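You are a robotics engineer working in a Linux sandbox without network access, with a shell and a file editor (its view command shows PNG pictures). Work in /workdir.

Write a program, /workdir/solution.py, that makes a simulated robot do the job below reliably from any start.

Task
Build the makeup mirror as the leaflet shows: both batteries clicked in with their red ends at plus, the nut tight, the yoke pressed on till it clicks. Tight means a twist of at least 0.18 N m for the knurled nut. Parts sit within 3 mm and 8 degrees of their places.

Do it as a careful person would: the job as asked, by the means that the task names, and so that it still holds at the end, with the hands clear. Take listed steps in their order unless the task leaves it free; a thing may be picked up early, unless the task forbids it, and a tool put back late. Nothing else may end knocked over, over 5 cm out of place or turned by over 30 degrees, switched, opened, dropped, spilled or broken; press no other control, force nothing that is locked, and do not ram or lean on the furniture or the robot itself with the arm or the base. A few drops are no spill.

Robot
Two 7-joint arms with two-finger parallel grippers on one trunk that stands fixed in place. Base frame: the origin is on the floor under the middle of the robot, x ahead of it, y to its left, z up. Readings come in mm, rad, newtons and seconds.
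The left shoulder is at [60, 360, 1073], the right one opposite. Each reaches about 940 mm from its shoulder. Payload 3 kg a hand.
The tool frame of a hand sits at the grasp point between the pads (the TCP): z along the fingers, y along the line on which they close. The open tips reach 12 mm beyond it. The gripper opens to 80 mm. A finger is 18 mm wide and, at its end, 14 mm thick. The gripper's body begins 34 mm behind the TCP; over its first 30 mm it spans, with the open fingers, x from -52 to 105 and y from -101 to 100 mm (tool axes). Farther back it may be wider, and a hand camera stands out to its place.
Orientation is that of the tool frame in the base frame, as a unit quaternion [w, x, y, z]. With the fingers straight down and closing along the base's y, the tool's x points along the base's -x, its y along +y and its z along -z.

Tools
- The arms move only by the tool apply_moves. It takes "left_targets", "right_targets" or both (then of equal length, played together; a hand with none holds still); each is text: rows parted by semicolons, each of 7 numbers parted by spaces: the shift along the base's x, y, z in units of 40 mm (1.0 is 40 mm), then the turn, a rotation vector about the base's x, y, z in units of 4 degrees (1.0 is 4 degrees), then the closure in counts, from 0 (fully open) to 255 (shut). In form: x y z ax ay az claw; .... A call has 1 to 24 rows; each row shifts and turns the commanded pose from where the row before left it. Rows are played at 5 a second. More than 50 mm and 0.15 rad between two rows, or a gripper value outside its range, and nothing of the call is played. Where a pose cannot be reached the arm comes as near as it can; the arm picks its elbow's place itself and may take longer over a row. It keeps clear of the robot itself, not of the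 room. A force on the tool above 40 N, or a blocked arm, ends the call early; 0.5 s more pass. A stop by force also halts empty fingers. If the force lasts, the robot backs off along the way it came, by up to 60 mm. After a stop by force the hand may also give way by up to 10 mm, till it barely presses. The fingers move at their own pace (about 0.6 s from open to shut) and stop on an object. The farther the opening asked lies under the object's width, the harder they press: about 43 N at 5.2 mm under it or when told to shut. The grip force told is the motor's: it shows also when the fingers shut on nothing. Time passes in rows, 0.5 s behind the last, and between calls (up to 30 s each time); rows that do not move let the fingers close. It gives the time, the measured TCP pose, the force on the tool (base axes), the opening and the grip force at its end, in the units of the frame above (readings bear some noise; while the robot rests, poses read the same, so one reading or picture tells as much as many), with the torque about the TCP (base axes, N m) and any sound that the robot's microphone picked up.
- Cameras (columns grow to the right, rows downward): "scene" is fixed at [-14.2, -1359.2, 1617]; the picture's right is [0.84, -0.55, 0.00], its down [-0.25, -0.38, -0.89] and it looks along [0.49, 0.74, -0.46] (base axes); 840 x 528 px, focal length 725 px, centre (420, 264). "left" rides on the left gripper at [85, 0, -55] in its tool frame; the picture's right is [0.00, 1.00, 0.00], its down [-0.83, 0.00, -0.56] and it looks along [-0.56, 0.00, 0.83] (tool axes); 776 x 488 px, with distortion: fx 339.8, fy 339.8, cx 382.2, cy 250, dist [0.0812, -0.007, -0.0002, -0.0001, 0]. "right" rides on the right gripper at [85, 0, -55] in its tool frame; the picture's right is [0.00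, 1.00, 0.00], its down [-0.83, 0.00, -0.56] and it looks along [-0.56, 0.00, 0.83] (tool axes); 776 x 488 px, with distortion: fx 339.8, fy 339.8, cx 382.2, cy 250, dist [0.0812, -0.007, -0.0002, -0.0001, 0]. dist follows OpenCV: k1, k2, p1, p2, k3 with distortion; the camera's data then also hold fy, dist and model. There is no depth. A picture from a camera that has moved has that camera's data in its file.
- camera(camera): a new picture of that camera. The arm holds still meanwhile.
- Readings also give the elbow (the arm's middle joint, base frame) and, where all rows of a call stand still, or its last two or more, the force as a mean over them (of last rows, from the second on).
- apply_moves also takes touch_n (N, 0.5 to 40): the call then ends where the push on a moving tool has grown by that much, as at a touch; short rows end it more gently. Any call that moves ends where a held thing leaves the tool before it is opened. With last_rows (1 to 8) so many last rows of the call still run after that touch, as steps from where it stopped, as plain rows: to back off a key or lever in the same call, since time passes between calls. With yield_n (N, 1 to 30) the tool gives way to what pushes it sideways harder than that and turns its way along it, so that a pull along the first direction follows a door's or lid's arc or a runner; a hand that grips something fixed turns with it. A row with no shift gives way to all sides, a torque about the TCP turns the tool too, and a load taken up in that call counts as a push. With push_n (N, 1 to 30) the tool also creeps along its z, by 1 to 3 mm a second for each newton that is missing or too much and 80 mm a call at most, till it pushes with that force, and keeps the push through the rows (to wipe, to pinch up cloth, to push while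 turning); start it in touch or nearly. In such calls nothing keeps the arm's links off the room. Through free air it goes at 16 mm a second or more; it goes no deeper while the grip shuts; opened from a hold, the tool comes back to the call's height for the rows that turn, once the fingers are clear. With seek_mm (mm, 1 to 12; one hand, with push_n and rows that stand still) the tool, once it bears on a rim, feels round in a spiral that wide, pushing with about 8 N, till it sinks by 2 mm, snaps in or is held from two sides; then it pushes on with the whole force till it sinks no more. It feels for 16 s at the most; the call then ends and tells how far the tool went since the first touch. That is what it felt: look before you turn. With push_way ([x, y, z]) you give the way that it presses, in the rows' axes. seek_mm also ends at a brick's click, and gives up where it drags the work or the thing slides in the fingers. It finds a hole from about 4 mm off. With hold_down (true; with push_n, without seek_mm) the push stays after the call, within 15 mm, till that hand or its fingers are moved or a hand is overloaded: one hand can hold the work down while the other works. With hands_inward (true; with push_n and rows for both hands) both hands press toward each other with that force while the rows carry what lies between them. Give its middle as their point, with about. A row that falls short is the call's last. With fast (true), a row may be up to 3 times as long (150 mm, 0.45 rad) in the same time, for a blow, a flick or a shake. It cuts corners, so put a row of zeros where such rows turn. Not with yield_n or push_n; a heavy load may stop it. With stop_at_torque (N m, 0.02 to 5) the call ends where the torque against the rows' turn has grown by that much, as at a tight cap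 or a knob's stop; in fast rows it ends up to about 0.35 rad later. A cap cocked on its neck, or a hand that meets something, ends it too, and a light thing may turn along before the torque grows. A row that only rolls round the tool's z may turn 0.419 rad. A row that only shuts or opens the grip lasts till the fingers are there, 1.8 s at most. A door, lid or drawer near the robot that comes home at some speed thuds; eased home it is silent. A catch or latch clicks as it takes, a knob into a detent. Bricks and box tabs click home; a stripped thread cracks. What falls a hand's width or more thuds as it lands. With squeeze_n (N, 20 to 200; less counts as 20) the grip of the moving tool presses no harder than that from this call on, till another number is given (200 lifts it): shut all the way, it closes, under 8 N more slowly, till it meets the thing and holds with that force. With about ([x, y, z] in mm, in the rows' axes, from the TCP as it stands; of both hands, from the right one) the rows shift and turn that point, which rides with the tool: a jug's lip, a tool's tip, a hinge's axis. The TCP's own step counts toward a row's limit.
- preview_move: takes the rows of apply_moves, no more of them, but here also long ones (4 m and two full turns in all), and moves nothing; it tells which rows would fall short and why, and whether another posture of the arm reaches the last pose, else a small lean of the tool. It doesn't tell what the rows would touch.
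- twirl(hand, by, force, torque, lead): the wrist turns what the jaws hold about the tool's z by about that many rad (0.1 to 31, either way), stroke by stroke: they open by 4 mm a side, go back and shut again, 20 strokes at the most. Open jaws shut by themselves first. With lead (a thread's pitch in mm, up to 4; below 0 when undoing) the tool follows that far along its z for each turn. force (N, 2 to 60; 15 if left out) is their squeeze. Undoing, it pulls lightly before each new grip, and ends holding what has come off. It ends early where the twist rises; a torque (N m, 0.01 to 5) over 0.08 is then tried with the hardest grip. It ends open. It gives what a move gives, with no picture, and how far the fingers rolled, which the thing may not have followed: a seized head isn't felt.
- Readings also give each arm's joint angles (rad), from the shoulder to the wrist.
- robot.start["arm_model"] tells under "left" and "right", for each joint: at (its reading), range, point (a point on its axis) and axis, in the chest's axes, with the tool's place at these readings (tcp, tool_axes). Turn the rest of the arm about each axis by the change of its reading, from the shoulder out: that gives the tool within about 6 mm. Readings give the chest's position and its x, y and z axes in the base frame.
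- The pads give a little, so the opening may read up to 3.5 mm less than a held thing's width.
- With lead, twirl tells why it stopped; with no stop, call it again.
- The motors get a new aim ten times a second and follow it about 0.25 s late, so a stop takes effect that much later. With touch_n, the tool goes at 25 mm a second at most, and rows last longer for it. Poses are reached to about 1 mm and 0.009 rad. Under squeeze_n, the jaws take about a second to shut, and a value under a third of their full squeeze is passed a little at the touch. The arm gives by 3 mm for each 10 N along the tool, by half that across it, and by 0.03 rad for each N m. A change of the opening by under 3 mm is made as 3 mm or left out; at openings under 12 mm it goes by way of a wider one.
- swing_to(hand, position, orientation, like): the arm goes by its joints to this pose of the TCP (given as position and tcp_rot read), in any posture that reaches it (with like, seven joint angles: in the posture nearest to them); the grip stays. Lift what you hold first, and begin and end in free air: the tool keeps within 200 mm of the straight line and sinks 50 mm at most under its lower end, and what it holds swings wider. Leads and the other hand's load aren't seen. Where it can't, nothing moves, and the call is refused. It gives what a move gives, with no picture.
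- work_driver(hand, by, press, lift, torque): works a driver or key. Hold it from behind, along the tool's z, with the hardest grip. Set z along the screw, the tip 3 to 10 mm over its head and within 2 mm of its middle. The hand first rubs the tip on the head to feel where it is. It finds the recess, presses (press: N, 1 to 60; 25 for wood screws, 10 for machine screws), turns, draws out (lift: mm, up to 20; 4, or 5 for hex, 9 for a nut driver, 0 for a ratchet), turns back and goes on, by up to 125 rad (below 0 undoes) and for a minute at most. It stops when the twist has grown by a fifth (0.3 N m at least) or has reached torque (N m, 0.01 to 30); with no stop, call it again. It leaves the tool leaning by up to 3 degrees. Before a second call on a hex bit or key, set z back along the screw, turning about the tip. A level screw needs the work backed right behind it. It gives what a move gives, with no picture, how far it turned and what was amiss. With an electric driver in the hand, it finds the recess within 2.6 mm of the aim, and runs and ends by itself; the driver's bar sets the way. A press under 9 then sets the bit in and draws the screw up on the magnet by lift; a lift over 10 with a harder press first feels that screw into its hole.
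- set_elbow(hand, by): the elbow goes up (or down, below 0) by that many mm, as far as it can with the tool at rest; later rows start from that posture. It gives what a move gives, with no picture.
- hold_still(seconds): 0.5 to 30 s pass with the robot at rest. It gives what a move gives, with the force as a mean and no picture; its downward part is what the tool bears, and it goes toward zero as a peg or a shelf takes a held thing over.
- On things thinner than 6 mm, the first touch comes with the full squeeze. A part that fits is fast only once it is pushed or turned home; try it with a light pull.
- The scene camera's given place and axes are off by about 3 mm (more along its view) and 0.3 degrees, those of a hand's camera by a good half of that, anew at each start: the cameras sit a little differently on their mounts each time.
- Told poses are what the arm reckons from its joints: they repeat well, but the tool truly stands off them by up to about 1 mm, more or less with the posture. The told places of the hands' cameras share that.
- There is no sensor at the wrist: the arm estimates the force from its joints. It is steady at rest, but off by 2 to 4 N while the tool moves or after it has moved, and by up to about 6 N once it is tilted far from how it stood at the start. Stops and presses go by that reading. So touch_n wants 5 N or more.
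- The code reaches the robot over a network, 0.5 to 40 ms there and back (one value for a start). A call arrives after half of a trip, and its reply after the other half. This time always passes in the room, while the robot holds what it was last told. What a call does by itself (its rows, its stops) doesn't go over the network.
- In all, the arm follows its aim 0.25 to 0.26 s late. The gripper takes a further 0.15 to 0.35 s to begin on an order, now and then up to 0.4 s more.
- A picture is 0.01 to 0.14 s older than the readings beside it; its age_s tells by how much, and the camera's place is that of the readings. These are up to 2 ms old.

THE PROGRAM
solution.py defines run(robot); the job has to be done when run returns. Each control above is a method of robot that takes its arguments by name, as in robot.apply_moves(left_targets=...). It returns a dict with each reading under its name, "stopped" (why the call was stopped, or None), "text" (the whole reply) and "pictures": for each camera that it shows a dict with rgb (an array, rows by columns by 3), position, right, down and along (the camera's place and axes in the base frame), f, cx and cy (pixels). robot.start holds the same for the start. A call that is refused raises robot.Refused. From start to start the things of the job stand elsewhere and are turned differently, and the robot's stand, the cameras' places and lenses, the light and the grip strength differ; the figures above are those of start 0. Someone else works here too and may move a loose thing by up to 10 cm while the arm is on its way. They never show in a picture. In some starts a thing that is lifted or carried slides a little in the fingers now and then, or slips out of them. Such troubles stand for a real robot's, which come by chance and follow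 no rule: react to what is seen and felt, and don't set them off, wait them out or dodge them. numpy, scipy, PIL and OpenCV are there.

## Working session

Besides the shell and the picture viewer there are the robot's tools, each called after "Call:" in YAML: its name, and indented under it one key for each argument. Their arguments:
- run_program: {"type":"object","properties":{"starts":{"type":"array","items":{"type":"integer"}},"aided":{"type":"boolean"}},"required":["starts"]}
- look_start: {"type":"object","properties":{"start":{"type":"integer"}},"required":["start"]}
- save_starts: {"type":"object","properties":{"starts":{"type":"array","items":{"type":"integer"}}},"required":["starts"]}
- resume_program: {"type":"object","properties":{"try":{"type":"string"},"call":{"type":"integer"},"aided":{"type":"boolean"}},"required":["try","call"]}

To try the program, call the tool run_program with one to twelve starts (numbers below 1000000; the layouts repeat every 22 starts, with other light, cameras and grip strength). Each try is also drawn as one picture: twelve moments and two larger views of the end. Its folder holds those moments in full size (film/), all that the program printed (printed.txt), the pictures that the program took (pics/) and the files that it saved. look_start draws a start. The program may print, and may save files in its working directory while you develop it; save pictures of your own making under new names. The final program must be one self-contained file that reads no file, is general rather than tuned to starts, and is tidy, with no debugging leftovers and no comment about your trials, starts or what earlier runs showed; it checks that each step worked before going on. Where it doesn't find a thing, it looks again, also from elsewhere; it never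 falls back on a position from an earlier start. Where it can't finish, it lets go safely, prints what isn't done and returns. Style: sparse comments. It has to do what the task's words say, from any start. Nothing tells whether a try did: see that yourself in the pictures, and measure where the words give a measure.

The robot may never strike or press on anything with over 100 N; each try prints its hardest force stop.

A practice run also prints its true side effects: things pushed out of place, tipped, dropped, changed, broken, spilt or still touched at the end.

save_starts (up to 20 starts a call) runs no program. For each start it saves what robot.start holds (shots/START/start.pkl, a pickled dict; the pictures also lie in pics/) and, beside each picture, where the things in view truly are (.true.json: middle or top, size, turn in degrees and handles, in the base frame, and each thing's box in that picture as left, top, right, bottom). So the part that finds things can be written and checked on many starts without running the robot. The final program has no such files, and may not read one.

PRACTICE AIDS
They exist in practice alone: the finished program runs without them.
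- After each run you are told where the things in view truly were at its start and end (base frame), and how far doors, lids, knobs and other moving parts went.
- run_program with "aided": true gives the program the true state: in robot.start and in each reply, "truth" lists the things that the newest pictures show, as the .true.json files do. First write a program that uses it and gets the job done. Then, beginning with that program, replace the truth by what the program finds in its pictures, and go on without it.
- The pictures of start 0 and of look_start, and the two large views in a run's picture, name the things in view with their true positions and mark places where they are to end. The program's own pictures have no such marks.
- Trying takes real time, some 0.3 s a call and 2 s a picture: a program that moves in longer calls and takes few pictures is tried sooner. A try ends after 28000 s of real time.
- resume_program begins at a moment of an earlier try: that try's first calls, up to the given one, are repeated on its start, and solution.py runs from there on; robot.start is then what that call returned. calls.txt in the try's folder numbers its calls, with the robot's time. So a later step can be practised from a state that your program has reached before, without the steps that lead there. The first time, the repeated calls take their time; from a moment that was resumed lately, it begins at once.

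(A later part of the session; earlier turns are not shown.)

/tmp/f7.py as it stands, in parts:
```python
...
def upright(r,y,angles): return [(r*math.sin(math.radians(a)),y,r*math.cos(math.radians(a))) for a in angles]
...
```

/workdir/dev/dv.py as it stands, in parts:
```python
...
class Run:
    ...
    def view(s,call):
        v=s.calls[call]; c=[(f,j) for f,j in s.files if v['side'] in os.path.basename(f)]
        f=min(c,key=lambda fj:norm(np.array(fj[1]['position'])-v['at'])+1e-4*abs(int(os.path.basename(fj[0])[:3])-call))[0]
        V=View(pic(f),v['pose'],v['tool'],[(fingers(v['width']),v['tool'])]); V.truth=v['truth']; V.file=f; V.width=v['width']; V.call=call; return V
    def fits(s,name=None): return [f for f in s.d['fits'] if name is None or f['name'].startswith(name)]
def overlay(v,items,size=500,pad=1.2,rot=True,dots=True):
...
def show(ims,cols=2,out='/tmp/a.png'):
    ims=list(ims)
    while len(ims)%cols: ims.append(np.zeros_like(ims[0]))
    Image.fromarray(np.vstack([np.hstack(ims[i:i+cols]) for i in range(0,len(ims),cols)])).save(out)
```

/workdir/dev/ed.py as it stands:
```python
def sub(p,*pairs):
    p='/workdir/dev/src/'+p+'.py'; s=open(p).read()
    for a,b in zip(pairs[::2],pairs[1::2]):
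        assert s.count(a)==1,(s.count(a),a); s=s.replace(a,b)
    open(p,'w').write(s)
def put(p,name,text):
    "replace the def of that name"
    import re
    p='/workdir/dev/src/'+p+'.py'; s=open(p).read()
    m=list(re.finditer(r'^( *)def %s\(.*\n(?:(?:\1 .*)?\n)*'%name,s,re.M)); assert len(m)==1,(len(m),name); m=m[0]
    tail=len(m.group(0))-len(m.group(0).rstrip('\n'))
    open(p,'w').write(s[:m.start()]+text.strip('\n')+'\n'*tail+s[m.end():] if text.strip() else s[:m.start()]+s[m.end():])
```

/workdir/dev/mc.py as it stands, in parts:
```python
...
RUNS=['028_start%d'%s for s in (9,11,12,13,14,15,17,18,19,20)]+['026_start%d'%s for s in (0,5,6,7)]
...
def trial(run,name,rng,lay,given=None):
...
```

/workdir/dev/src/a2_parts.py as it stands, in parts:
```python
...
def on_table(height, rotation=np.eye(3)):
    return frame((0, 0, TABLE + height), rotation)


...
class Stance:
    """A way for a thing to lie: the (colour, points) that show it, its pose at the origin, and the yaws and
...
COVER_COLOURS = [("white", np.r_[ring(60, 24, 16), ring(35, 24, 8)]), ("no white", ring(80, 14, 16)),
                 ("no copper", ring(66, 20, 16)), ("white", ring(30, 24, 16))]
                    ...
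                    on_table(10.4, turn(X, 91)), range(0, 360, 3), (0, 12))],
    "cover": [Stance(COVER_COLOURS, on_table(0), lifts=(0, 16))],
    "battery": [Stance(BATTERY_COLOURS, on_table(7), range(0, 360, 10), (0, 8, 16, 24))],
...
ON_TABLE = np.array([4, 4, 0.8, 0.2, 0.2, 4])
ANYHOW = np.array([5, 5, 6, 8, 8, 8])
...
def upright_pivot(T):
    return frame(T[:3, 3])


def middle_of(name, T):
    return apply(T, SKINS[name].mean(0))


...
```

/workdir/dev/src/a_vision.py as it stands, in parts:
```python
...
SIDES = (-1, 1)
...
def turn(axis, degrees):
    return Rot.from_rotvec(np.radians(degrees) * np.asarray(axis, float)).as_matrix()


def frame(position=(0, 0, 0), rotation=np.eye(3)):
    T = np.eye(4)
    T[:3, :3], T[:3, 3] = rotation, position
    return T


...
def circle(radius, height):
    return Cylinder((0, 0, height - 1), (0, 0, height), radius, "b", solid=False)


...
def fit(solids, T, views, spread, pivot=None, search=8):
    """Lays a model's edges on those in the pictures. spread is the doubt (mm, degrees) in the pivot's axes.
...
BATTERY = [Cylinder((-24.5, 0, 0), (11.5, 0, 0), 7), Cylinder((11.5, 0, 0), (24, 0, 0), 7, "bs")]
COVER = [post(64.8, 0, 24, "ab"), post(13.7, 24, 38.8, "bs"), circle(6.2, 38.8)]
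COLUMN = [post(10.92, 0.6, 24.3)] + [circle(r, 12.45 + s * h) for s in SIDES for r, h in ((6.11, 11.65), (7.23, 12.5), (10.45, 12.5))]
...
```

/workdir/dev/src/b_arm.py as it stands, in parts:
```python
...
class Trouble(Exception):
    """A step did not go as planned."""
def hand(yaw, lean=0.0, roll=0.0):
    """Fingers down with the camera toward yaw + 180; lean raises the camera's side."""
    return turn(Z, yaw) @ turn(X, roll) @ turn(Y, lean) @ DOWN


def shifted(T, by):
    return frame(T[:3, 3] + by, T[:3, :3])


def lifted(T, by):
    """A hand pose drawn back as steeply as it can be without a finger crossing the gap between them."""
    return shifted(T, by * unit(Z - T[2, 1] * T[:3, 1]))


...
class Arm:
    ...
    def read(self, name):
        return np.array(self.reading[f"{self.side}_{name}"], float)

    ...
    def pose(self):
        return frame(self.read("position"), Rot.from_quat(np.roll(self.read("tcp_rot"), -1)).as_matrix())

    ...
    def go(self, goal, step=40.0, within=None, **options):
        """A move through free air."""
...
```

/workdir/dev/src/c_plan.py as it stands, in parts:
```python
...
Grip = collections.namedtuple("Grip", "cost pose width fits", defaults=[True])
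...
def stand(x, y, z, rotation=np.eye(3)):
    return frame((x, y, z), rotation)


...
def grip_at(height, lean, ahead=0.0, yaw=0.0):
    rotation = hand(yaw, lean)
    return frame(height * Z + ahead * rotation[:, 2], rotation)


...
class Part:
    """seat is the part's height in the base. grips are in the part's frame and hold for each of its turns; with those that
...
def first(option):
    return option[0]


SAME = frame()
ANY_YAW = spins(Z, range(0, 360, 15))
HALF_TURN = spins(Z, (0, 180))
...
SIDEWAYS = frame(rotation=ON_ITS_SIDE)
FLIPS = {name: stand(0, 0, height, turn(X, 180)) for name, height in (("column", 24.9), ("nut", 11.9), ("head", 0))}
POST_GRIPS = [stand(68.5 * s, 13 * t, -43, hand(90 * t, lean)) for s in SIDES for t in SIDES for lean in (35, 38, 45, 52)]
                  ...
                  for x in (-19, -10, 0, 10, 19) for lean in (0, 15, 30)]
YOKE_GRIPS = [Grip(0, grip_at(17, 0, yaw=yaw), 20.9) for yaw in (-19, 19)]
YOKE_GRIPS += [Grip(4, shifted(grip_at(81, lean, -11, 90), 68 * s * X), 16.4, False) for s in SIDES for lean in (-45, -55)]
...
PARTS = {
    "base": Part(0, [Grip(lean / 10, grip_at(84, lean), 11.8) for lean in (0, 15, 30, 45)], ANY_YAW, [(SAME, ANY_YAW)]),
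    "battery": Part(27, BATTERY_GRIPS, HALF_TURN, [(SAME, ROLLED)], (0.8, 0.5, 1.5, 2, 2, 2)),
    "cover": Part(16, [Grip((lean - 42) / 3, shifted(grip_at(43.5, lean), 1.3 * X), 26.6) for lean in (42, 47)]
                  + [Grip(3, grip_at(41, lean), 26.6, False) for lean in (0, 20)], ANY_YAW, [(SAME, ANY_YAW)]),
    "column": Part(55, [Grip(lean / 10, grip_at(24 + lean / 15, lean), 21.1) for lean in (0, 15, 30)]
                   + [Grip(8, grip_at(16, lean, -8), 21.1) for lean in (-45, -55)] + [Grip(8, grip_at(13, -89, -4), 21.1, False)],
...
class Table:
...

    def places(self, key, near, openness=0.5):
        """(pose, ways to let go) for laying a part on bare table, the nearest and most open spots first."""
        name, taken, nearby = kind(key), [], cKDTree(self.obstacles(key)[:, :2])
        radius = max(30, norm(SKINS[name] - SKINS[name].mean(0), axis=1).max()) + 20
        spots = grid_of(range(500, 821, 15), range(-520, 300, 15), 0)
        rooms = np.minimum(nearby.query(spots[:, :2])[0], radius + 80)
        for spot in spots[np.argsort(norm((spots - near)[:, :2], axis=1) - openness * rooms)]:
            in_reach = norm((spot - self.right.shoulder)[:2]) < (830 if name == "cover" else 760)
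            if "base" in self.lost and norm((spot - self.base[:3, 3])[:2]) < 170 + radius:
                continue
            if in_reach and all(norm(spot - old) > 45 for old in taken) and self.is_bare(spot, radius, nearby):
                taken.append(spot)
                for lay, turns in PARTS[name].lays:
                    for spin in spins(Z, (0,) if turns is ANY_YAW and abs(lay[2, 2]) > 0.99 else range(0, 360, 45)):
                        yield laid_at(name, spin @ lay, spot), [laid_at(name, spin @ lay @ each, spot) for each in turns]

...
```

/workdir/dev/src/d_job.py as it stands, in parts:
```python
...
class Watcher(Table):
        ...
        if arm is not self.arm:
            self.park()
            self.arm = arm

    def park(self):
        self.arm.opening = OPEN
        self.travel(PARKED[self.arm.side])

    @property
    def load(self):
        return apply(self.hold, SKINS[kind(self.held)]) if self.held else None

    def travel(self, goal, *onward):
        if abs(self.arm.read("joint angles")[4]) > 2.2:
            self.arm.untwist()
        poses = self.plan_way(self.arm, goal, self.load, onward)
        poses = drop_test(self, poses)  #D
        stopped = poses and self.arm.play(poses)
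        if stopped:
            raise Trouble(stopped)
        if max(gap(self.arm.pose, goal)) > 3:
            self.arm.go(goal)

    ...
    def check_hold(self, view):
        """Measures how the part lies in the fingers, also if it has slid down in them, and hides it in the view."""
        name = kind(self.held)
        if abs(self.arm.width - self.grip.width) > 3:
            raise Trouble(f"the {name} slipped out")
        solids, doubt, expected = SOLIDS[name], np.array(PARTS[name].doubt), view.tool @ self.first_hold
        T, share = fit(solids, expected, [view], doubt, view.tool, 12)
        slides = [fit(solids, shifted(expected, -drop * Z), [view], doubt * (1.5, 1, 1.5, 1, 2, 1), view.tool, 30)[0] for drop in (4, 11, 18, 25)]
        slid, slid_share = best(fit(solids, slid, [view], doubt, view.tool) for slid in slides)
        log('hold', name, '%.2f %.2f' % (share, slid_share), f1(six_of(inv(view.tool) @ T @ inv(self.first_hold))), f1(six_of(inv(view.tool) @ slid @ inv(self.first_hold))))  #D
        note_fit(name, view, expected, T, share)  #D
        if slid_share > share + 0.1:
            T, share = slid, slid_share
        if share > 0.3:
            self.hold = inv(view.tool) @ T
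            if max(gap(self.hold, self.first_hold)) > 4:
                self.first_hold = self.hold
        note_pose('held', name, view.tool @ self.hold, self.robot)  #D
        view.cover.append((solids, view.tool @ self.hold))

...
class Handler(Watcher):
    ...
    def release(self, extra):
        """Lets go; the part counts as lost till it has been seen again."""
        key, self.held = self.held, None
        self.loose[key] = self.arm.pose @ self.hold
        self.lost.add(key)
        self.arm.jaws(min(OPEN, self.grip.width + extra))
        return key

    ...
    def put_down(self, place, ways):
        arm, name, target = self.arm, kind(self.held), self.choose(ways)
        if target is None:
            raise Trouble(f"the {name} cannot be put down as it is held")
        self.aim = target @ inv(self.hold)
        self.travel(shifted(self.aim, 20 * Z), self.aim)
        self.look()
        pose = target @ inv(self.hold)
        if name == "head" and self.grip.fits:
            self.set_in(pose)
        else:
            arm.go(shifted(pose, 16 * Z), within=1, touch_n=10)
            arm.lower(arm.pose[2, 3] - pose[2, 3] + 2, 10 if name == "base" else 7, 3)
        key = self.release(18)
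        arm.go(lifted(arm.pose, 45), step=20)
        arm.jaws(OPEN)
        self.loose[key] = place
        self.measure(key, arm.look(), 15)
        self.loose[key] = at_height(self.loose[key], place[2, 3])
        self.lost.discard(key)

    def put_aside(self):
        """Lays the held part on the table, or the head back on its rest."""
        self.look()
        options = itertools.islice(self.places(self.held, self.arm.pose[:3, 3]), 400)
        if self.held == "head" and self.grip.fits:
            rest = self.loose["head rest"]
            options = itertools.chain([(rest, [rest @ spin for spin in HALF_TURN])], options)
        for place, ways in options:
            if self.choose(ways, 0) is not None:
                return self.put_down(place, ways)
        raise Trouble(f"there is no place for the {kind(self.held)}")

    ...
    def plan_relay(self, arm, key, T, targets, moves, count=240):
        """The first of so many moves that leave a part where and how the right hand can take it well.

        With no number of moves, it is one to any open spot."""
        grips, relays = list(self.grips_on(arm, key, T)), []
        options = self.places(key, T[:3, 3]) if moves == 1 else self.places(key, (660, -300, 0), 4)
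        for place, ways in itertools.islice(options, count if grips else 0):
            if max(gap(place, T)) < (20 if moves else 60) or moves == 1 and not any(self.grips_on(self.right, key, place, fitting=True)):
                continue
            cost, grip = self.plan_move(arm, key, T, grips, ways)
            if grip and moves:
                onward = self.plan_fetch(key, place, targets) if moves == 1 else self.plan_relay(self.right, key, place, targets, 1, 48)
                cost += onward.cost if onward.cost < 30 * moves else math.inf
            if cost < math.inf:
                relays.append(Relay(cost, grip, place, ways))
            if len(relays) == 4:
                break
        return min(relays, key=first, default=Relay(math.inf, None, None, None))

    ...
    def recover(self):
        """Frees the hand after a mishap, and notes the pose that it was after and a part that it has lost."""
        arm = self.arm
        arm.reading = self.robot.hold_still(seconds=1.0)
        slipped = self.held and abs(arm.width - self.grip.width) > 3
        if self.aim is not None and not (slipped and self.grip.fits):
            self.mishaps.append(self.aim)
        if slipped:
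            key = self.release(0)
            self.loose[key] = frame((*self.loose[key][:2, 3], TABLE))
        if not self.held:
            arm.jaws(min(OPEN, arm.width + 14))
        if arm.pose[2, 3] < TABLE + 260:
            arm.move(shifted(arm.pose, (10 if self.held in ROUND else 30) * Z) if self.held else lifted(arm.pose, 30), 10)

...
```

Call:
run_program:
  starts: [23,25,26,28,29,31,32,34]
  aided: true

```text
start 23: the program ran to its end; ended at 673 s after 489 calls; force stops 1, the hardest at 40 N; side effects: none; picture: runs/040_start23/film.png
truly, at the start (base frame, mm): mirror base middle [669.0, -235.0, 794.0], turned -49.0 degrees; battery cover middle [739.0, -45.0, 759.0], turned 89.0 degrees; column middle [512.0, -134.0, 752.0], turned 14.0 degrees; mirror head middle [798.0, -518.0, 813.0], turned -57.0 degrees; battery middle [575.0, -55.0, 755.0], turned -98.0 degrees; battery middle [619.0, -61.0, 755.0], turned 82.0 degrees; knurled nut middle [547.0, 40.0, 746.0], turned -175.0 degrees; yoke middle [644.0, -562.0, 797.0], turned -73.0 degrees; mirror rest middle [798.0, -518.0, 779.0], turned -57.0 degrees; yoke rest middle [644.0, -562.0, 752.0], turned -73.0 degrees; battery rest middle [597.0, -58.0, 746.0], turned -98.0 degrees
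truly, at the end (base frame, mm): mirror base middle [708.0, -204.0, 794.0], turned -92.0 degrees; battery cover middle [707.0, -204.0, 775.0], turned 74.0 degrees; column middle [707.0, -203.0, 807.0], turned 28.0 degrees; mirror head middle [707.0, -204.0, 919.0], turned -91.0 degrees; battery middle [735.0, -205.0, 767.0], turned -92.0 degrees; battery middle [681.0, -203.0, 767.0], turned -92.0 degrees; knurled nut middle [708.0, -204.0, 826.0], turned 153.0 degrees; yoke middle [708.0, -204.0, 880.0], turned -91.0 degrees; yoke rest middle [642.0, -562.0, 752.0], turned -74.0 degrees
the first battery: dropped on purpose
the cover: dropped on purpose
the cover: the cover could not be gripped where it was
the column: dropped on purpose
the nut: dropped on purpose
The mirror is built.

start 25: the program ran to its end; ended at 669 s after 490 calls; force stops 0; side effects: none; picture: runs/040_start25/film.png
truly, at the start (base frame, mm): mirror base middle [674.0, -212.0, 794.0], turned -101.0 degrees; battery cover middle [723.0, 17.0, 759.0], turned -101.0 degrees; column middle [566.0, -121.0, 752.0], turned 26.0 degrees; mirror head middle [774.0, -492.0, 813.0], turned -81.0 degrees; battery middle [552.0, -18.0, 755.0], turned -90.0 degrees; battery middle [596.0, -18.0, 755.0], turned 90.0 degrees; knurled nut middle [590.0, 173.0, 746.0], turned -120.0 degrees; yoke middle [596.0, -417.0, 797.0], turned -103.0 degrees; yoke rest middle [596.0, -417.0, 752.0], turned -103.0 degrees; battery rest middle [574.0, -18.0, 746.0], turned -90.0 degrees
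truly, at the end (base frame, mm): mirror base middle [671.0, -213.0, 794.0], turned -115.0 degrees; battery cover middle [670.0, -213.0, 775.0], turned -125.0 degrees; column middle [671.0, -213.0, 807.0], turned 6.0 degrees; mirror head middle [670.0, -214.0, 919.0], turned -115.0 degrees; battery middle [695.0, -225.0, 767.0], turned -116.0 degrees; battery middle [646.0, -202.0, 767.0], turned -116.0 degrees; knurled nut middle [671.0, -213.0, 826.0], turned 173.0 degrees; yoke middle [671.0, -213.0, 880.0], turned -115.0 degrees; yoke rest middle [597.0, -417.0, 752.0], turned -108.0 degrees
the first battery: dropped on purpose
the cover: dropped on purpose
the cover: the cover could not be gripped where it was
the column: dropped on purpose
the nut: the nut is not where it was
the nut: dropped on purpose
The mirror is built.

start 26: the program ran to its end; ended at 594 s after 438 calls; force stops 0; side effects: none; picture: runs/040_start26/film.png
truly, at the start (base frame, mm): mirror base middle [767.0, -266.0, 794.0], turned -167.0 degrees; battery cover middle [770.0, 29.0, 759.0], turned -105.0 degrees; column middle [610.0, -154.0, 752.0], turned -73.0 degrees; mirror head middle [787.0, -490.0, 813.0], turned -59.0 degrees; battery middle [578.0, 15.0, 755.0], turned -103.0 degrees; battery middle [621.0, 5.0, 755.0], turned 77.0 degrees; knurled nut middle [738.0, 306.0, 746.0], turned -164.0 degrees; yoke middle [613.0, -415.0, 797.0], turned -116.0 degrees; battery rest middle [600.0, 10.0, 746.0], turned -103.0 degrees; yoke rest middle [613.0, -415.0, 752.0], turned -116.0 degrees; mirror leaflet middle [987.0, 81.0, 873.0], turned -92.0 degrees
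truly, at the end (base frame, mm): mirror base middle [769.0, -263.0, 794.0], turned 159.0 degrees; battery cover middle [770.0, -263.0, 775.0], turned 149.0 degrees; column middle [769.0, -263.0, 807.0], turned -112.0 degrees; mirror head middle [770.0, -263.0, 919.0], turned -21.0 degrees; knurled nut middle [769.0, -263.0, 826.0], turned 52.0 degrees; yoke middle [769.0, -263.0, 880.0], turned -21.0 degrees; yoke rest middle [614.0, -416.0, 752.0], turned -117.0 degrees
the first battery: dropped on purpose
the cover: dropped on purpose
the column: dropped on purpose
the nut: dropped on purpose
The mirror is built.

start 28: the program ran to its end; ended at 527 s after 390 calls; force stops 0; side effects: none; picture: runs/040_start28/film.png
truly, at the start (base frame, mm): mirror base middle [791.0, -170.0, 794.0], turned 149.0 degrees; battery cover middle [853.0, 37.0, 759.0], turned 128.0 degrees; column middle [664.0, 167.0, 752.0], turned -121.0 degrees; mirror head middle [960.0, -403.0, 813.0], turned -62.0 degrees; battery middle [620.0, 74.0, 755.0], turned -82.0 degrees; battery middle [664.0, 81.0, 755.0], turned 98.0 degrees; knurled nut middle [654.0, 258.0, 746.0], turned -157.0 degrees; yoke middle [625.0, -434.0, 797.0], turned -86.0 degrees; battery rest middle [642.0, 78.0, 746.0], turned -82.0 degrees; yoke rest middle [625.0, -434.0, 752.0], turned -86.0 degrees
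truly, at the end (base frame, mm): mirror base middle [668.0, -134.0, 794.0], turned 171.0 degrees; battery cover middle [809.0, -74.0, 759.0], turned -54.0 degrees; column middle [664.0, 167.0, 752.0], turned -121.0 degrees; mirror head middle [960.0, -403.0, 813.0], turned -62.0 degrees; battery middle [664.0, -160.0, 767.0], turned 171.0 degrees; battery middle [672.0, -107.0, 767.0], turned 170.0 degrees; knurled nut middle [654.0, 258.0, 746.0], turned -157.0 degrees; yoke middle [625.0, -434.0, 797.0], turned -86.0 degrees; yoke rest middle [625.0, -434.0, 752.0], turned -86.0 degrees
the first battery: dropped on purpose
the cover: dropped on purpose
the cover: the grip on the cover failed
the cover: the grip on the cover failed
the cover: the grip on the cover failed
the cover: the grip on the cover failed
the cover: the grip on the cover failed
the cover: the grip on the cover failed
the cover: the cover could not be gripped where it was
the cover: the grip on the cover failed
the cover: the grip on the cover failed
Not done: the cover, the column, the nut, tightening the nut, reading the blade, the yoke, the mirror head, putting the head's rest back

start 29: the program ran to its end; ended at 629 s after 469 calls; force stops 0; side effects: none; picture: runs/040_start29/film.png
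truly, at the start (base frame, mm): mirror base middle [783.0, -191.0, 794.0], turned -130.0 degrees; battery cover middle [680.0, 264.0, 759.0], turned 67.0 degrees; column middle [785.0, 50.0, 752.0], turned 140.0 degrees; mirror head middle [837.0, -406.0, 813.0], turned -69.0 degrees; battery middle [663.0, 19.0, 755.0], turned -53.0 degrees; battery middle [698.0, 45.0, 755.0], turned 127.0 degrees; knurled nut middle [548.0, 128.0, 746.0], turned 151.0 degrees; yoke middle [582.0, -273.0, 797.0], turned -78.0 degrees; yoke rest middle [582.0, -273.0, 752.0], turned -78.0 degrees; battery rest middle [680.0, 32.0, 746.0], turned -53.0 degrees; mirror leaflet middle [967.0, 179.0, 873.0], turned -100.0 degrees
truly, at the end (base frame, mm): mirror base middle [783.0, -187.0, 794.0], turned -139.0 degrees; battery cover middle [784.0, -187.0, 775.0], turned -2.0 degrees; column middle [783.0, -187.0, 807.0], turned 114.0 degrees; mirror head middle [783.0, -187.0, 919.0], turned 40.0 degrees; battery middle [766.0, -167.0, 767.0], turned -138.0 degrees; battery middle [801.0, -208.0, 767.0], turned -139.0 degrees; knurled nut middle [783.0, -187.0, 826.0], turned 98.0 degrees; yoke middle [783.0, -187.0, 880.0], turned -140.0 degrees; yoke rest middle [582.0, -273.0, 752.0], turned -80.0 degrees
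the first battery: dropped on purpose
the cover: dropped on purpose
the column: dropped on purpose
the nut: dropped on purpose
The mirror is built.

start 31: the program ran to its end; ended at 730 s after 570 calls; force stops 0; side effects: none; picture: runs/040_start31/film.png
truly, at the start (base frame, mm): mirror base middle [770.0, 76.0, 794.0], turned -2.0 degrees; battery cover middle [753.0, 308.0, 759.0], turned -115.0 degrees; column middle [672.0, -52.0, 752.0], turned -177.0 degrees; mirror head middle [730.0, -387.0, 813.0], turned -94.0 degrees; battery middle [555.0, 45.0, 755.0], turned -78.0 degrees; battery middle [598.0, 54.0, 755.0], turned 102.0 degrees; knurled nut middle [594.0, 298.0, 746.0], turned 47.0 degrees; yoke middle [586.0, -416.0, 797.0], turned -89.0 degrees; battery rest middle [576.0, 50.0, 746.0], turned -78.0 degrees; yoke rest middle [586.0, -416.0, 752.0], turned -89.0 degrees; mirror rest middle [730.0, -387.0, 779.0], turned -94.0 degrees
truly, at the end (base frame, mm): mirror base middle [754.0, -41.0, 794.0], turned 4.0 degrees; battery cover middle [753.0, -41.0, 775.0], turned -177.0 degrees; column middle [754.0, -41.0, 807.0], turned 172.0 degrees; mirror head middle [753.0, -42.0, 919.0], turned 5.0 degrees; knurled nut middle [754.0, -41.0, 826.0], turned -42.0 degrees; yoke middle [754.0, -41.0, 880.0], turned 5.0 degrees; yoke rest middle [584.0, -416.0, 752.0], turned -90.0 degrees; mirror rest middle [728.0, -387.0, 779.0], turned -94.0 degrees
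readying the base: the base is not where it was
the first battery: dropped on purpose
the second battery: the battery is not where it was
the second battery: the battery is not where it was
the cover: dropped on purpose
the column: dropped on purpose
the nut: dropped on purpose
The mirror is built.

start 32: the program ran to its end; ended at 695 s after 534 calls; force stops 0; side effects: none; picture: runs/040_start32/film.png
truly, at the start (base frame, mm): mirror base middle [738.0, -208.0, 794.0], turned 2.0 degrees; battery cover middle [781.0, 87.0, 759.0], turned 95.0 degrees; column middle [643.0, -235.0, 752.0], turned 101.0 degrees; mirror head middle [847.0, -400.0, 813.0], turned -98.0 degrees; battery middle [571.0, 15.0, 755.0], turned -94.0 degrees; battery middle [615.0, 12.0, 755.0], turned 86.0 degrees; knurled nut middle [667.0, 197.0, 746.0], turned 63.0 degrees; yoke middle [610.0, -363.0, 797.0], turned -118.0 degrees; battery rest middle [593.0, 14.0, 746.0], turned -94.0 degrees; yoke rest middle [610.0, -363.0, 752.0], turned -118.0 degrees
truly, at the end (base frame, mm): mirror base middle [738.0, -206.0, 794.0], turned -7.0 degrees; battery cover middle [738.0, -207.0, 775.0], turned 141.0 degrees; column middle [738.0, -206.0, 807.0], turned 93.0 degrees; mirror head middle [737.0, -207.0, 919.0], turned -7.0 degrees; battery middle [735.0, -233.0, 767.0], turned -8.0 degrees; battery middle [741.0, -180.0, 767.0], turned -7.0 degrees; knurled nut middle [738.0, -206.0, 826.0], turned -23.0 degrees; yoke middle [738.0, -206.0, 880.0], turned 173.0 degrees; yoke rest middle [610.0, -363.0, 752.0], turned -124.0 degrees
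the first battery: dropped on purpose
the first battery: stopped in row 7 (right hand): the held thing left the tool; the comma
the cover: dropped on purpose
the cover: stopped in row 5 (right hand): the held thing left the tool; the comma
the column: dropped on purpose
the nut: dropped on purpose
The mirror is built.

start 34: the program ran to its end; ended at 610 s after 461 calls; force stops 0; side effects: none; picture: runs/040_start34/film.png
truly, at the start (base frame, mm): mirror base middle [698.0, -190.0, 794.0], turned -177.0 degrees; battery cover middle [699.0, 260.0, 759.0], turned -6.0 degrees; column middle [637.0, -59.0, 752.0], turned -178.0 degrees; mirror head middle [695.0, -435.0, 813.0], turned -62.0 degrees; battery middle [629.0, 99.0, 755.0], turned -119.0 degrees; battery middle [667.0, 78.0, 755.0], turned 61.0 degrees; knurled nut middle [525.0, 221.0, 746.0], turned 68.0 degrees; yoke middle [525.0, -286.0, 797.0], turned -98.0 degrees; yoke rest middle [525.0, -286.0, 752.0], turned -98.0 degrees; battery rest middle [648.0, 89.0, 746.0], turned -119.0 degrees; mirror rest middle [695.0, -435.0, 779.0], turned -62.0 degrees
truly, at the end (base frame, mm): mirror base middle [659.0, -259.0, 794.0], turned 165.0 degrees; battery cover middle [659.0, -258.0, 775.0], turned -68.0 degrees; column middle [659.0, -259.0, 807.0], turned 152.0 degrees; mirror head middle [659.0, -258.0, 919.0], turned -14.0 degrees; battery middle [666.0, -233.0, 767.0], turned 166.0 degrees; battery middle [652.0, -285.0, 767.0], turned 165.0 degrees; knurled nut middle [659.0, -259.0, 826.0], turned 4.0 degrees; yoke middle [659.0, -259.0, 880.0], turned -14.0 degrees; mirror rest middle [695.0, -435.0, 779.0], turned -62.0 degrees; yoke rest middle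 [525.0, -285.0, 752.0], turned -103.0 degrees
the first battery: dropped on purpose
the first battery: the base is not where it was
the cover: dropped on purpose
the column: dropped on purpose
the nut: dropped on purpose
The mirror is built.
```

```bash
cd /workdir; dev/lg 040_start28 'DROPPED cover' 200 | grep -v "way \|preview" | sed -n 1,36p | cut -c1-175; python3 - <<'E'
exec(open('/workdir/dev/dv.py').read())
r=Run('040_start28'); f=[x for x in r.fits('cover')][-12:]
ims=[overlay(r.view(x['call']),[(COVER,x['T'])],400,1.6) for x in f if x['call'] in r.calls][:6]
show(ims,3)
E
```

```text
[136] DROPPED cover (818.2 -103.1 864.9)
[136] TROUBLE the cover dropped on purpose
[138]   mv r t183 2 (818.5 -102.8 865.0) y78 e (0.0 0.0 0.0) 0.0 F (0.8 -0.3 0.4) Tz 0.15 w27.0  
[139]   mv r t184 2 (818.5 -102.8 865.1) y78 e (0.0 0.0 0.1) 0.0 F (0.8 -0.4 0.4) Tz 0.15 w40.9  
[140]   mv r t186 5 (812.8 -101.3 894.8) y78 e (0.7 -0.3 0.4) 0.0 F (1.2 -1.3 1.1) Tz 0.20 w40.9  
[142]   mv r t190 17 (748.0 -28.9 968.4) y-23 e (-0.8 0.6 0.1) 0.4 F (2.1 0.8 -0.7) Tz 0.11 w80.0  
[143] look r 
[145]   mv r t193 11 (744.8 -131.6 959.5) y37 e (-0.4 -0.9 -0.1) 0.5 F (0.1 0.3 2.8) Tz -0.03 w80.0  
[146] look r 
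[146] sightings cover 0.54 (814.9 -69.0 754.6) z1.00 0.28 (822.9 -68.8 740.7) z1.00 0.24 (825.6 -59.5 741.2) z1.00 0.18 (989.6 106.5 835.6) z-0.52
[148]   mv r t198 7 (804.6 -95.6 903.7) y67 e (0.2 0.9 -0.0) 0.4 F (1.9 0.5 -0.2) Tz -0.02 w80.0  
[149] look r ..|battery (789 -144 767) y164 t44
[149] confirm 0.57 0.64
[149] note cover (815.3 -68.8 754.4) 0.4 err (-0.7 0.5 13.9)
[151] plan right cover 2.9 w 26.6 yaw 151 tilt 42 yaw -105 tilt 42
[154]   mv r t203 17 (814.2 -67.4 867.5) y151 e (-0.5 -0.6 -0.4) 0.1 F (0.4 -0.4 0.5) Tz -0.10 w80.0  
[155] look r ..|battery (789 -144 767) y164 t44
[155] measure 0.68 cover (814.9 -67.9 754.5) 0.4 err (-1.0 1.3 14.0)
[156]   mv r t204 5 (814.7 -66.4 820.4) y151 e (0.6 0.1 0.5) 0.1 F (-0.1 -1.3 1.3) Tz 0.10 w80.0  
[157] look r ..|battery (789 -144 767) y164 t44
[157] measure 0.46 cover (815.2 -68.0 754.1) 0.4 err (-0.7 1.2 13.6)
[158]   mv r t206 2 (814.7 -66.4 820.2) y151 e (0.0 0.0 -0.2) 0.0 F (0.0 -1.3 1.2) Tz 0.08 w55.0  
[159]   mv r t208 7 (813.5 -67.0 798.1) y151 e (-0.7 -0.2 0.2) 0.3 F (1.3 -1.0 1.9) Tz 0.04 w55.0 touch_n=10 
[160]   mv r t210 2 (813.6 -66.5 798.0) y150 e (0.1 0.5 -0.1) 0.7 F (0.8 -1.0 -0.2) Tz 0.05 w0.0  
[160] TROUBLE the cover the grip on the cover failed
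[162]   mv r t212 2 (813.6 -66.5 798.0) y150 e (0.0 0.0 0.0) 0.0 F (0.8 -1.0 -0.2) Tz 0.03 w13.9  
[163]   mv r t214 5 (814.5 -66.8 828.1) y150 e (0.6 -0.8 0.1) 0.0 F (0.8 -0.3 1.1) Tz -0.12 w13.9  
[166]   mv r t220 26 (766.3 -68.5 980.3) y0 e (0.4 0.7 -0.3) 0.5 F (2.3 0.9 1.8) Tz 0.10 w80.0  
[167] look r 
[169]   mv r t223 11 (770.8 -147.1 967.8) y60 e (-0.3 -0.3 -0.5) 0.5 F (3.1 0.9 1.9) Tz 0.01 w80.0  
[170] look r 
[170] sightings cover 0.56 (814.9 -68.8 754.3) z1.00 0.41 (814.6 -69.0 755.5) z1.00 0.41 (814.6 -69.0 755.5) z1.00 0.32 (822.7 -67.6 741.7) z1.00
[172]   mv r t229 7 (790.4 -84.2 903.9) y30 e (0.4 0.3 0.4) 0.1 F (1.0 -0.1 0.0) Tz 0.05 w80.0  
[173] look r ..|battery (789 -144 767) y164 t44
[173] confirm 0.57 0.67
[173] note cover (815.2 -68.9 754.0) 0.3 err (-0.8 0.3 13.5)
```

View /tmp/a.png

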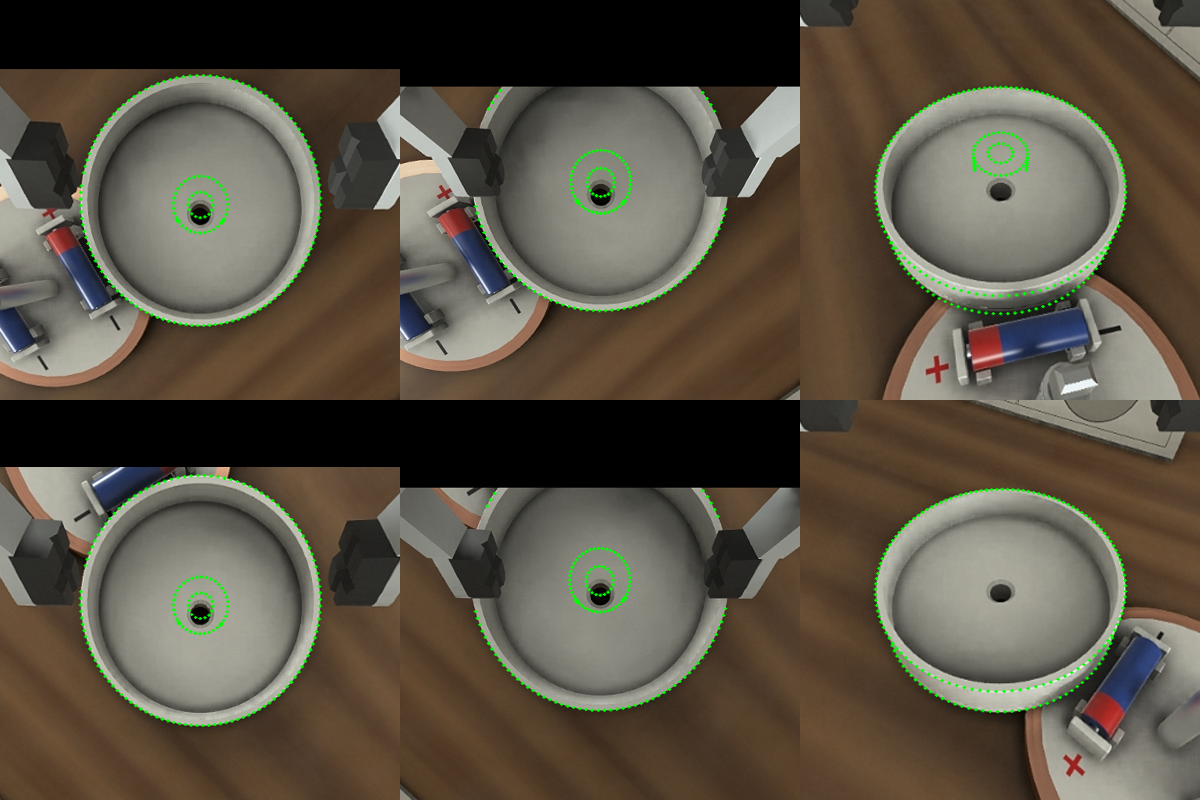

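```bash
cd /workdir; for s in 23 25 31; do echo == $s; dev/lg 040_start$s '.' 200 | grep -E "DROPPED|TROUBLE|relay|shove|confirm|poor| note (cover|batt)" | sed -n '/DROPPED cover\|second battery the/,/DROPPED column/p' | cut -c1-150; done;  dev/lg 040_start31 '===== the first' 200 | grep -B3 -A1 TROUBLE | sed -n 1,12p | cut -c1-160; sed -n 76,200p dev/src/a_vision.py | grep -n "def circle" -B32 -A22 | cut -c1-150 | head -5
```

```text
== 23
[136] DROPPED cover (599.3 -150.1 918.0)
[136] TROUBLE the cover dropped on purpose
[152] confirm 0.89 0.89
[152] note cover (595.8 -149.8 779.6) 125.6 err (-1.4 -0.8 -11.8)
[152] shoves [(51, 'base', '(99.6 83.6)'), (53, 'base', '(84.6 30.8)'), (55, 'base', '(90.0 0.0)'), (56, 'base', '(68.9 57.9)')]
[154] shove base (600.8 -291.6 761.0) (99.6 83.6 0.0)
[163] TROUBLE the cover the cover could not be gripped where it was
[178] confirm 0.57 0.56
[193] confirm 0.89 0.89
[193] note cover (606.0 -146.1 751.7) -154.7 err (-2.2 0.4 -0.1)
[222] note cover (716.0 -202.7 755.6) -60.4 err (-2.0 -0.9 0.1)
[241] DROPPED column (601.3 -164.3 834.9)
== 25
[135] DROPPED cover (644.3 -256.4 925.1)
[135] TROUBLE the cover dropped on purpose
[151] confirm 0.76 0.76
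[151] note cover (652.2 -249.8 806.7) -118.4 err (5.2 9.2 -11.1)
[151] shoves [(54, 'cover', '(-47.0 17.1)')]
[153] shove cover (737.8 -270.5 791.0) (-47.0 17.1 0.0)
[162] TROUBLE the cover the cover could not be gripped where it was
[177] confirm 0.32 0.66
[177] note cover (649.1 -212.2 788.8) 176.9 err (0.5 -0.4 -0.4)
[204] note cover (672.8 -210.8 757.0) -100.7 err (-1.3 0.3 1.5)
[223] DROPPED column (637.3 -181.1 910.0)
== 31
[157] TROUBLE the second battery the battery is not where it was
[173] confirm 0.55 0.56
[173] note battery 2 (700.3 -37.8 763.3) 90.3 err (-2.7 0.2 0.3) yaw 0.3
[182] TROUBLE the second battery the battery is not where it was
[198] confirm 0.64 0.64
[198] note battery 2 (700.6 -37.2 762.9) 90.6 err (-2.4 0.8 -0.1) yaw 0.6
[231] note battery 2 (743.5 -15.1 768.6) 19.6 err (-2.5 -1.1 1.6) yaw 0.6
[250] relay left 1 3 (590.0 -115.0 740.0)
[268] DROPPED cover (712.8 202.7 805.2)
[268] TROUBLE the cover dropped on purpose
[285] confirm 0.77 0.78
[285] note cover (706.9 196.1 740.2) -0.4 err (-2.0 1.1 0.7)
[315] note cover (752.5 -40.6 756.8) 18.7 err (-2.5 -1.6 1.3)
[334] DROPPED column (675.0 -50.4 835.5)
[156]   mv r t193 5 (699.5 -40.2 792.3) y-179 e (-0.0 -0.1 0.1) 0.2 F (-1.9 1.0 2.8) Tz 0.09 w79.6  
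[157] look r ..|battery (764 -65 767) y19 t25
[157] measure 0.29 battery 2 (701.4 -39.8 763.0) 90.1 err (-1.6 -1.8 0.0) yaw 0.1
[157] TROUBLE the second battery the battery is not where it was
[159]   mv r t196 2 (699.5 -40.3 792.4) y-180 e (0.0 0.0 0.0) 0.0 F (-0.4 0.9 2.6) Tz -0.05 w79.6  
--
[181]   mv r t226 5 (698.9 -39.2 792.7) y-180 e (-0.4 0.9 -0.5) 0.1 F (0.1 0.6 3.9) Tz 0.13 w79.6  
[182] look r ..|battery (764 -65 767) y19 t25
[182] measure 0.33 battery 2 (701.1 -40.1 763.4) 90.2 err (-1.9 -2.1 0.4) yaw 0.2
[182] TROUBLE the second battery the battery is not where it was
[184]   mv r t229 2 (699.0 -39.3 793.0) y-180 e (0.0 0.0 -0.1) 0.0 F (0.2 0.5 3.9) Tz 0.13 w79.6  
--
64-
65-class Box:
66-    """Its shown edges are those along the named axes."""
67-
68-    def __init__(self, xs, ys, zs, shown="xyz", solid=True):
```

```bash
cd /workdir; sed -n 82,200p dev/src/a_vision.py;  sed -n 305,337p dev/src/a_vision.py
```

```text
    solid = False

    def __init__(self, a, b):
        self.a, self.b = a, b

    def edges(self, eye, spacing):
        yield line(self.a, self.b, spacing)

    def raised(self, height):
        return Stroke(self.a + height * Z, self.b + height * Z)


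class Cylinder:
    """Its shown edges are among the end circles (a, b) and the sides (s)."""

    def __init__(self, a, b, radius, shown="abs", solid=True):
        self.a, self.b = np.array(a, float), np.array(b, float)
        self.radius, self.shown, self.solid = radius, shown, solid
        self.length = norm(self.b - self.a)
        self.axis = (self.b - self.a) / self.length

    def edges(self, eye, spacing):
        away = eye - self.a
        away = away - (away @ self.axis) * self.axis
        e1 = unit(away)
        e2 = np.cross(self.axis, e1)
        count = int(np.clip(2 * np.pi * self.radius / spacing, 12, 120))
        angle = np.linspace(0, 2 * np.pi, count, endpoint=False)[:, None]
        cos, sin = np.cos(angle), np.sin(angle)
        for key, end in (("a", self.a), ("b", self.b)):
            if key in self.shown:
                yield end + self.radius * (cos * e1 + sin * e2), cos * e2 - sin * e1
        if "s" in self.shown and self.radius < 0.8 * norm(away):
            near = self.radius / norm(away)
            for side in SIDES:
                offset = self.radius * (near * e1 + side * math.sqrt(1 - near ** 2) * e2)
                yield line(self.a + offset, self.b + offset, spacing)

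    def raised(self, height):
        return Cylinder(self.a + height * Z, self.b + height * Z, self.radius, self.shown, self.solid)

    def skin(self, spacing):
        e1 = unit(np.cross(self.axis, (0.6, 0.7, 0.3)))
        spokes = np.concatenate([ring(r, 0, max(6, round(2 * np.pi * r / spacing)))
                                 for r in np.arange(self.radius, 0, -2 * spacing)])
        spokes = spokes[:, :2] @ [e1, np.cross(self.axis, e1)]
        return np.concatenate([spokes + middle for middle in np.linspace(self.a, self.b, 2 + int(self.length / spacing))])

    def span(self, origin, rays, shrink):
        origin = origin - self.a
        height, climb = origin @ self.axis, rays @ self.axis + 1e-9
        o, d = origin - height * self.axis, rays - climb[:, None] * self.axis
        dd, od = (d * d).sum(1) + 1e-9, d @ o
        half = np.sqrt(np.maximum(od ** 2 - dd * (o @ o - (self.radius - shrink) ** 2), 0))
        ends = np.sort([(shrink - height) / climb, (self.length - shrink - height) / climb], axis=0)
        return np.maximum((-od - half) / dd, ends[0]), np.minimum((-od + half) / dd, ends[1])


class Box:
    """Its shown edges are those along the named axes."""

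    def __init__(self, xs, ys, zs, shown="xyz", solid=True):
        self.limits, self.shown, self.solid = np.sort(np.array([xs, ys, zs], float)), shown, solid

    def edges(self, eye, spacing):
        for axis, key in enumerate("xyz"):
            i, j = (axis + 1) % 3, (axis + 2) % 3
            for u in self.limits[i] if key in self.shown else ():
                for v in self.limits[j]:
                    ends = np.zeros((2, 3))
                    ends[:, axis], ends[:, i], ends[:, j] = self.limits[axis], u, v
                    yield line(*ends, spacing)

    def raised(self, height):
        return Box(*(self.limits + height * Z[:, None]), self.shown, self.solid)

    def skin(self, spacing):
        return grid_of(*[np.linspace(low, high, 2 + int((high - low) / spacing)) for low, high in self.limits])

    def span(self, origin, rays, shrink):
        t = np.sort([(self.limits[:, 0] + shrink - origin) / (rays + 1e-9),
                     (self.limits[:, 1] - shrink - origin) / (rays + 1e-9)], axis=0)
        return t[0].max(1), t[1].min(1)


def post(radius, low, high, shown="abs"):
    return Cylinder((0, 0, low), (0, 0, high), radius, shown)


def circle(radius, height):
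    return Cylinder((0, 0, height - 1), (0, 0, height), radius, "b", solid=False)


def hidden(solids, T, eye, points, shrink):
    origin = apply(inv(T), eye)
    rays = apply(inv(T), points) - origin
    blocked = np.zeros(len(points), bool)
    for solid in solids:
        if solid.solid:
            enter, leave = solid.span(origin, rays, shrink)
            blocked |= (leave > np.maximum(enter, 0)) & (enter < 1)
    return blocked


def outline(solids, eye, spacing):
    points, tangents = map(np.concatenate, zip(*[edge for solid in solids for edge in solid.edges(eye, spacing)]))
    seen = ~hidden(solids, np.eye(4), eye, points, 0.25)
    return points[seen], tangents[seen]


def fingers(width):
    steps = ((9.5, 0, 15, -9, 12), (10, 8, 20, -19, -9), (11, 9, 27, -45, -19))
    return [Box((-half, half), (side * (width / 2 + inner), side * (width / 2 + outer)), (low, high), "")
            for side in SIDES for half, inner, outer, low, high in steps]


# ---------------------------------------------------------------- pictures

def camera_pose(picture):

def fit(solids, T, views, spread, pivot=None, search=8):
    """Lays a model's edges on those in the pictures. spread is the doubt (mm, degrees) in the pivot's axes.

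    Gives the pose and the share of the visible outline that lies on edges."""
    pivot = T if pivot is None else pivot
    spread = np.maximum(spread, 1e-3)
    grip, total, share = inv(pivot) @ T, np.zeros(6), 0.0
    for stage, reach in enumerate((search, 3, 2.5, 2, 2)):
        moved = pivot @ nudge(total)
        terms = [edge_terms(solids, moved @ grip, moved, view, reach) for view in views]
        terms = [term for term in terms if term is not None]
        if sum(len(term[0]) for term in terms) < 12:
            return T, 0.0
        slopes, trust, across, clean = map(np.concatenate, zip(*terms))
        if stage == 0:
            total = best_nudge(slopes, clean, reach, spread) if search > 3 else total
            continue
        gaps, strength = nearest_edges(across, clean, reach)
        step = np.zeros(6)
        for soft in (0.7 * reach, 0.4 * reach, 0.3 * reach):
            weights = trust * strength / (1 + ((gaps - slopes @ step) / soft) ** 2) ** 2
            step = np.linalg.solve(slopes.T * weights @ slopes + np.diag(spread ** -2.0),
                                   slopes.T @ (weights * gaps) - total / spread ** 2)
        total = total + step
        share = np.mean(strength * np.exp(-(gaps - slopes @ step) ** 2 / 2))
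    return pivot @ nudge(total) @ grip, share


def best(fits):
    return max(fits, key=lambda option: option[1])
```

```bash
cd /workdir; cat > /tmp/a.py <<'E'
exec(open('/workdir/dev/dv.py').read())
r=Run('040_start28'); vs=[r.view(c) for c in (146,149,155)]
T0=frame((815.7,-69.3,778.8),turn(X,180))
for rin in (60,60.5,61,61.5,62,62.5,63):
    S=COVER+[circle(rin,0)]
    T,sh=fit(S,T0,vs,ON_TABLE,upright_pivot(T0),8)
    print(rin,T[:3,3],round(sh,2),[round(fit([circle(rin,0)],T,[v],np.full(6,.01),search=3)[1],2) for v in vs],[round(max((fit([circle(rin,h)],T,[v],np.full(6,.01),search=3)[1],h) for h in (19,20,21,22))[i],2) for v in vs[2:] for i in (0,1)])
r=Run('040_start23'); vs=[r.view(c) for c in sorted(r.calls) if 136<c<=152]
for T0 in (frame((597,-149,779),turn(X,180)),frame((597,-149,752))):
    for S in (COVER,COVER+[circle(61.5,0)]):
        T,sh=fit(S,T0,vs,ANYHOW,frame(middle_of('cover',T0)),10); print(T[:3,3],T[2,2].round(2),round(sh,2))
E
python3 /tmp/a.py; dev/lg 040_start23 'DROPPED cover' | grep -m2 sightings
```

```text
60 [815.44 -68.14 779.33] 0.56 [np.float64(0.55), np.float64(0.45), np.float64(0.27)] [np.float64(0.54), 19]
60.5 [815.55 -67.96 779.31] 0.64 [np.float64(0.69), np.float64(0.57), np.float64(0.44)] [np.float64(0.8), 19]
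61 [815.67 -67.67 778.9 ] 0.7 [np.float64(0.73), np.float64(0.57), np.float64(0.56)] [np.float64(0.71), 20]
61.5 [815.45 -67.64 778.72] 0.67 [np.float64(0.57), np.float64(0.37), np.float64(0.7)] [np.float64(0.75), 21]
62 [815.51 -67.83 777.79] 0.59 [np.float64(0.53), np.float64(0.38), np.float64(0.47)] [np.float64(0.5), 22]
62.5 [815.77 -67.8  777.66] 0.58 [np.float64(0.53), np.float64(0.36), np.float64(0.35)] [np.float64(0.53), 20]
63 [816.03 -67.78 778.26] 0.57 [np.float64(0.59), np.float64(0.47), np.float64(0.28)] [np.float64(0.54), 22]
[ 595.83 -149.77  776.18] -1.0 0.89
[ 595.83 -149.77  776.19] -1.0 0.54
[ 596.81 -151.01  752.12] 1.0 0.87
[ 596.81 -151.01  752.12] 1.0 0.87
[149] sightings cover 0.70 (595.9 -149.8 776.1) z-1.00 0.70 (596.7 -151.2 752.0) z1.00 0.70 (596.7 -151.2 752.0) z1.00 0.70 (596.7 -151.2 752.0) z1.00
[175] sightings base 0.39 (716.7 -191.6 739.1) z1.00
```

```bash
cd /workdir; cat > /tmp/e.py <<'E'
exec(open('/workdir/dev/ed.py').read())
sub('a_vision','circle(6.2, 38.8)]','circle(6.2, 38.8), circle(61, 0)]')
sub('a2_parts','''"cover": [Stance(COVER_COLOURS, on_table(0), lifts=(0, 16))],''','''"cover": [Stance(COVER_COLOURS, on_table(0), lifts=(0, 12, 16)), Stance(COVER_COLOURS, on_table(38.8, turn(X, 180)), lifts=(0, 12))],''')
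sub('c_plan','for name, height in (("column", 24.9), ("nut", 11.9), ("head", 0))}','for name, height in (("cover", 0), ("column", 24.9), ("nut", 11.9), ("head", 0))}',
'''    "cover": Part(16, [Grip((lean - 42) / 3, shifted(grip_at(43.5, lean), 1.3 * X), 26.6) for lean in (42, 47)]
                  + [Grip(3, grip_at(41, lean), 26.6, False) for lean in (0, 20)], ANY_YAW, [(SAME, ANY_YAW)]),
''','''    "cover": Part(16, COVER_GRIPS, ANY_YAW, [(lay, ANY_YAW) for lay in (SAME, SIDEWAYS, FLIPS["cover"])]),
''','''YOKE_GRIPS = [Grip(0,''','''COVER_GRIPS = [Grip((lean - 42) / 3, shifted(grip_at(43.5, lean), 1.3 * X), 26.6) for lean in (42, 47)]
COVER_GRIPS += [Grip(3, grip_at(41, lean), 26.6, False) for lean in (0, 20)]
COVER_GRIPS += [Grip(8, FLIPS["cover"] @ stand(0, 62.5 * s, -2, hand(0, lean)), WALL, False) for s in SIDES for lean in (0, 42)]
YOKE_GRIPS = [Grip(0,''','''SAME = frame()
''','''WALL = 4.0
SAME = frame()
''','''    def places(self, key, near, openness=0.5):
        """(pose, ways to let go) for laying a part on bare table, the nearest and most open spots first."""
''','''    def places(self, key, T, near, openness=0.5):
        """(pose, ways to let go) for laying a part from T on bare table, the nearest and most open spots first; upright stays upright."""
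''','for lay, turns in PARTS[name].lays:','for lay, turns in PARTS[name].lays[:1 if T[2, 2] > 0.95 else None]:')
sub('d_job','self.places(self.held, self.arm.pose[:3, 3])','self.places(self.held, self.arm.pose @ self.hold, self.arm.pose[:3, 3])',
'self.places(key, T[:3, 3]) if moves == 1 else self.places(key, (660, -300, 0), 4)','self.places(key, T, T[:3, 3]) if moves == 1 else self.places(key, T, (660, -300, 0), 4)',
'''    def travel(self, goal, *onward):''','''    @property
    def slipped(self):
        return self.held and abs(self.arm.width - self.grip.width) > min(3, self.grip.width / 2)

    def travel(self, goal, *onward):''','''        if abs(self.arm.width - self.grip.width) > 3:
            raise Trouble(f"the {name} slipped out")''','''        if self.slipped:
            raise Trouble(f"the {name} slipped out")''',
'''        slipped = self.held and abs(arm.width - self.grip.width) > 3
        if self.aim is not None and not (slipped and self.grip.fits):
            self.mishaps.append(self.aim)
        if slipped:
''','''        if self.aim is not None and not (self.slipped and self.grip.fits):
            self.mishaps.append(self.aim)
        if self.slipped:
''','''        key = self.release(18)
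        arm.go(lifted(arm.pose, 45), step=20)
''','''        key = self.release(18)
        if name == "cover" and self.grip.width < 2 * WALL:
            arm.go(arm.pose @ stand(0, 0, -35), step=10)
        arm.go(lifted(arm.pose, 45), step=20)
''')
E
python3 /tmp/e.py; dev/mk; cat > /tmp/a.py <<'E'
import sys; sys.argv=['x']
exec(open('/workdir/dev/mc.py').read().split("if __name__")[0])
rng=np.random.default_rng(1)
for run in RUNS[:10]:
    r,t,T=trial(run,'cover',rng,FLIPS['cover']); print(run,r,T[:3,3].round(),'%.0fs'%t,flush=True)
E
python3 /tmp/a.py
```

```text
2016 lines
028_start9 w4 put w27 [771. 163. 779.] 1s
028_start11 w4 put w27 [ 564. -159.  779.] 1s
028_start12 w4 put w27 [794. -46. 779.] 1s
028_start13 w4 put w27 [800.  97. 779.] 1s
028_start14 w4 put w27 [ 655. -174.  779.] 1s
028_start15 w4 put w27 [700. 205. 779.] 2s
028_start17 w4 put w27 [833.  35. 779.] 1s
028_start18 w4 put w27 [676. 140. 779.] 2s
028_start19 w4 put w27 [670. -73. 779.] 1s
028_start20 w4 put w27 [666. 154. 779.] 1s
```

```bash
cd /workdir; dev/rs 040_start28 'gave up' 'the cover'
```

```text
2015 lines
[387] ===== gave up
```

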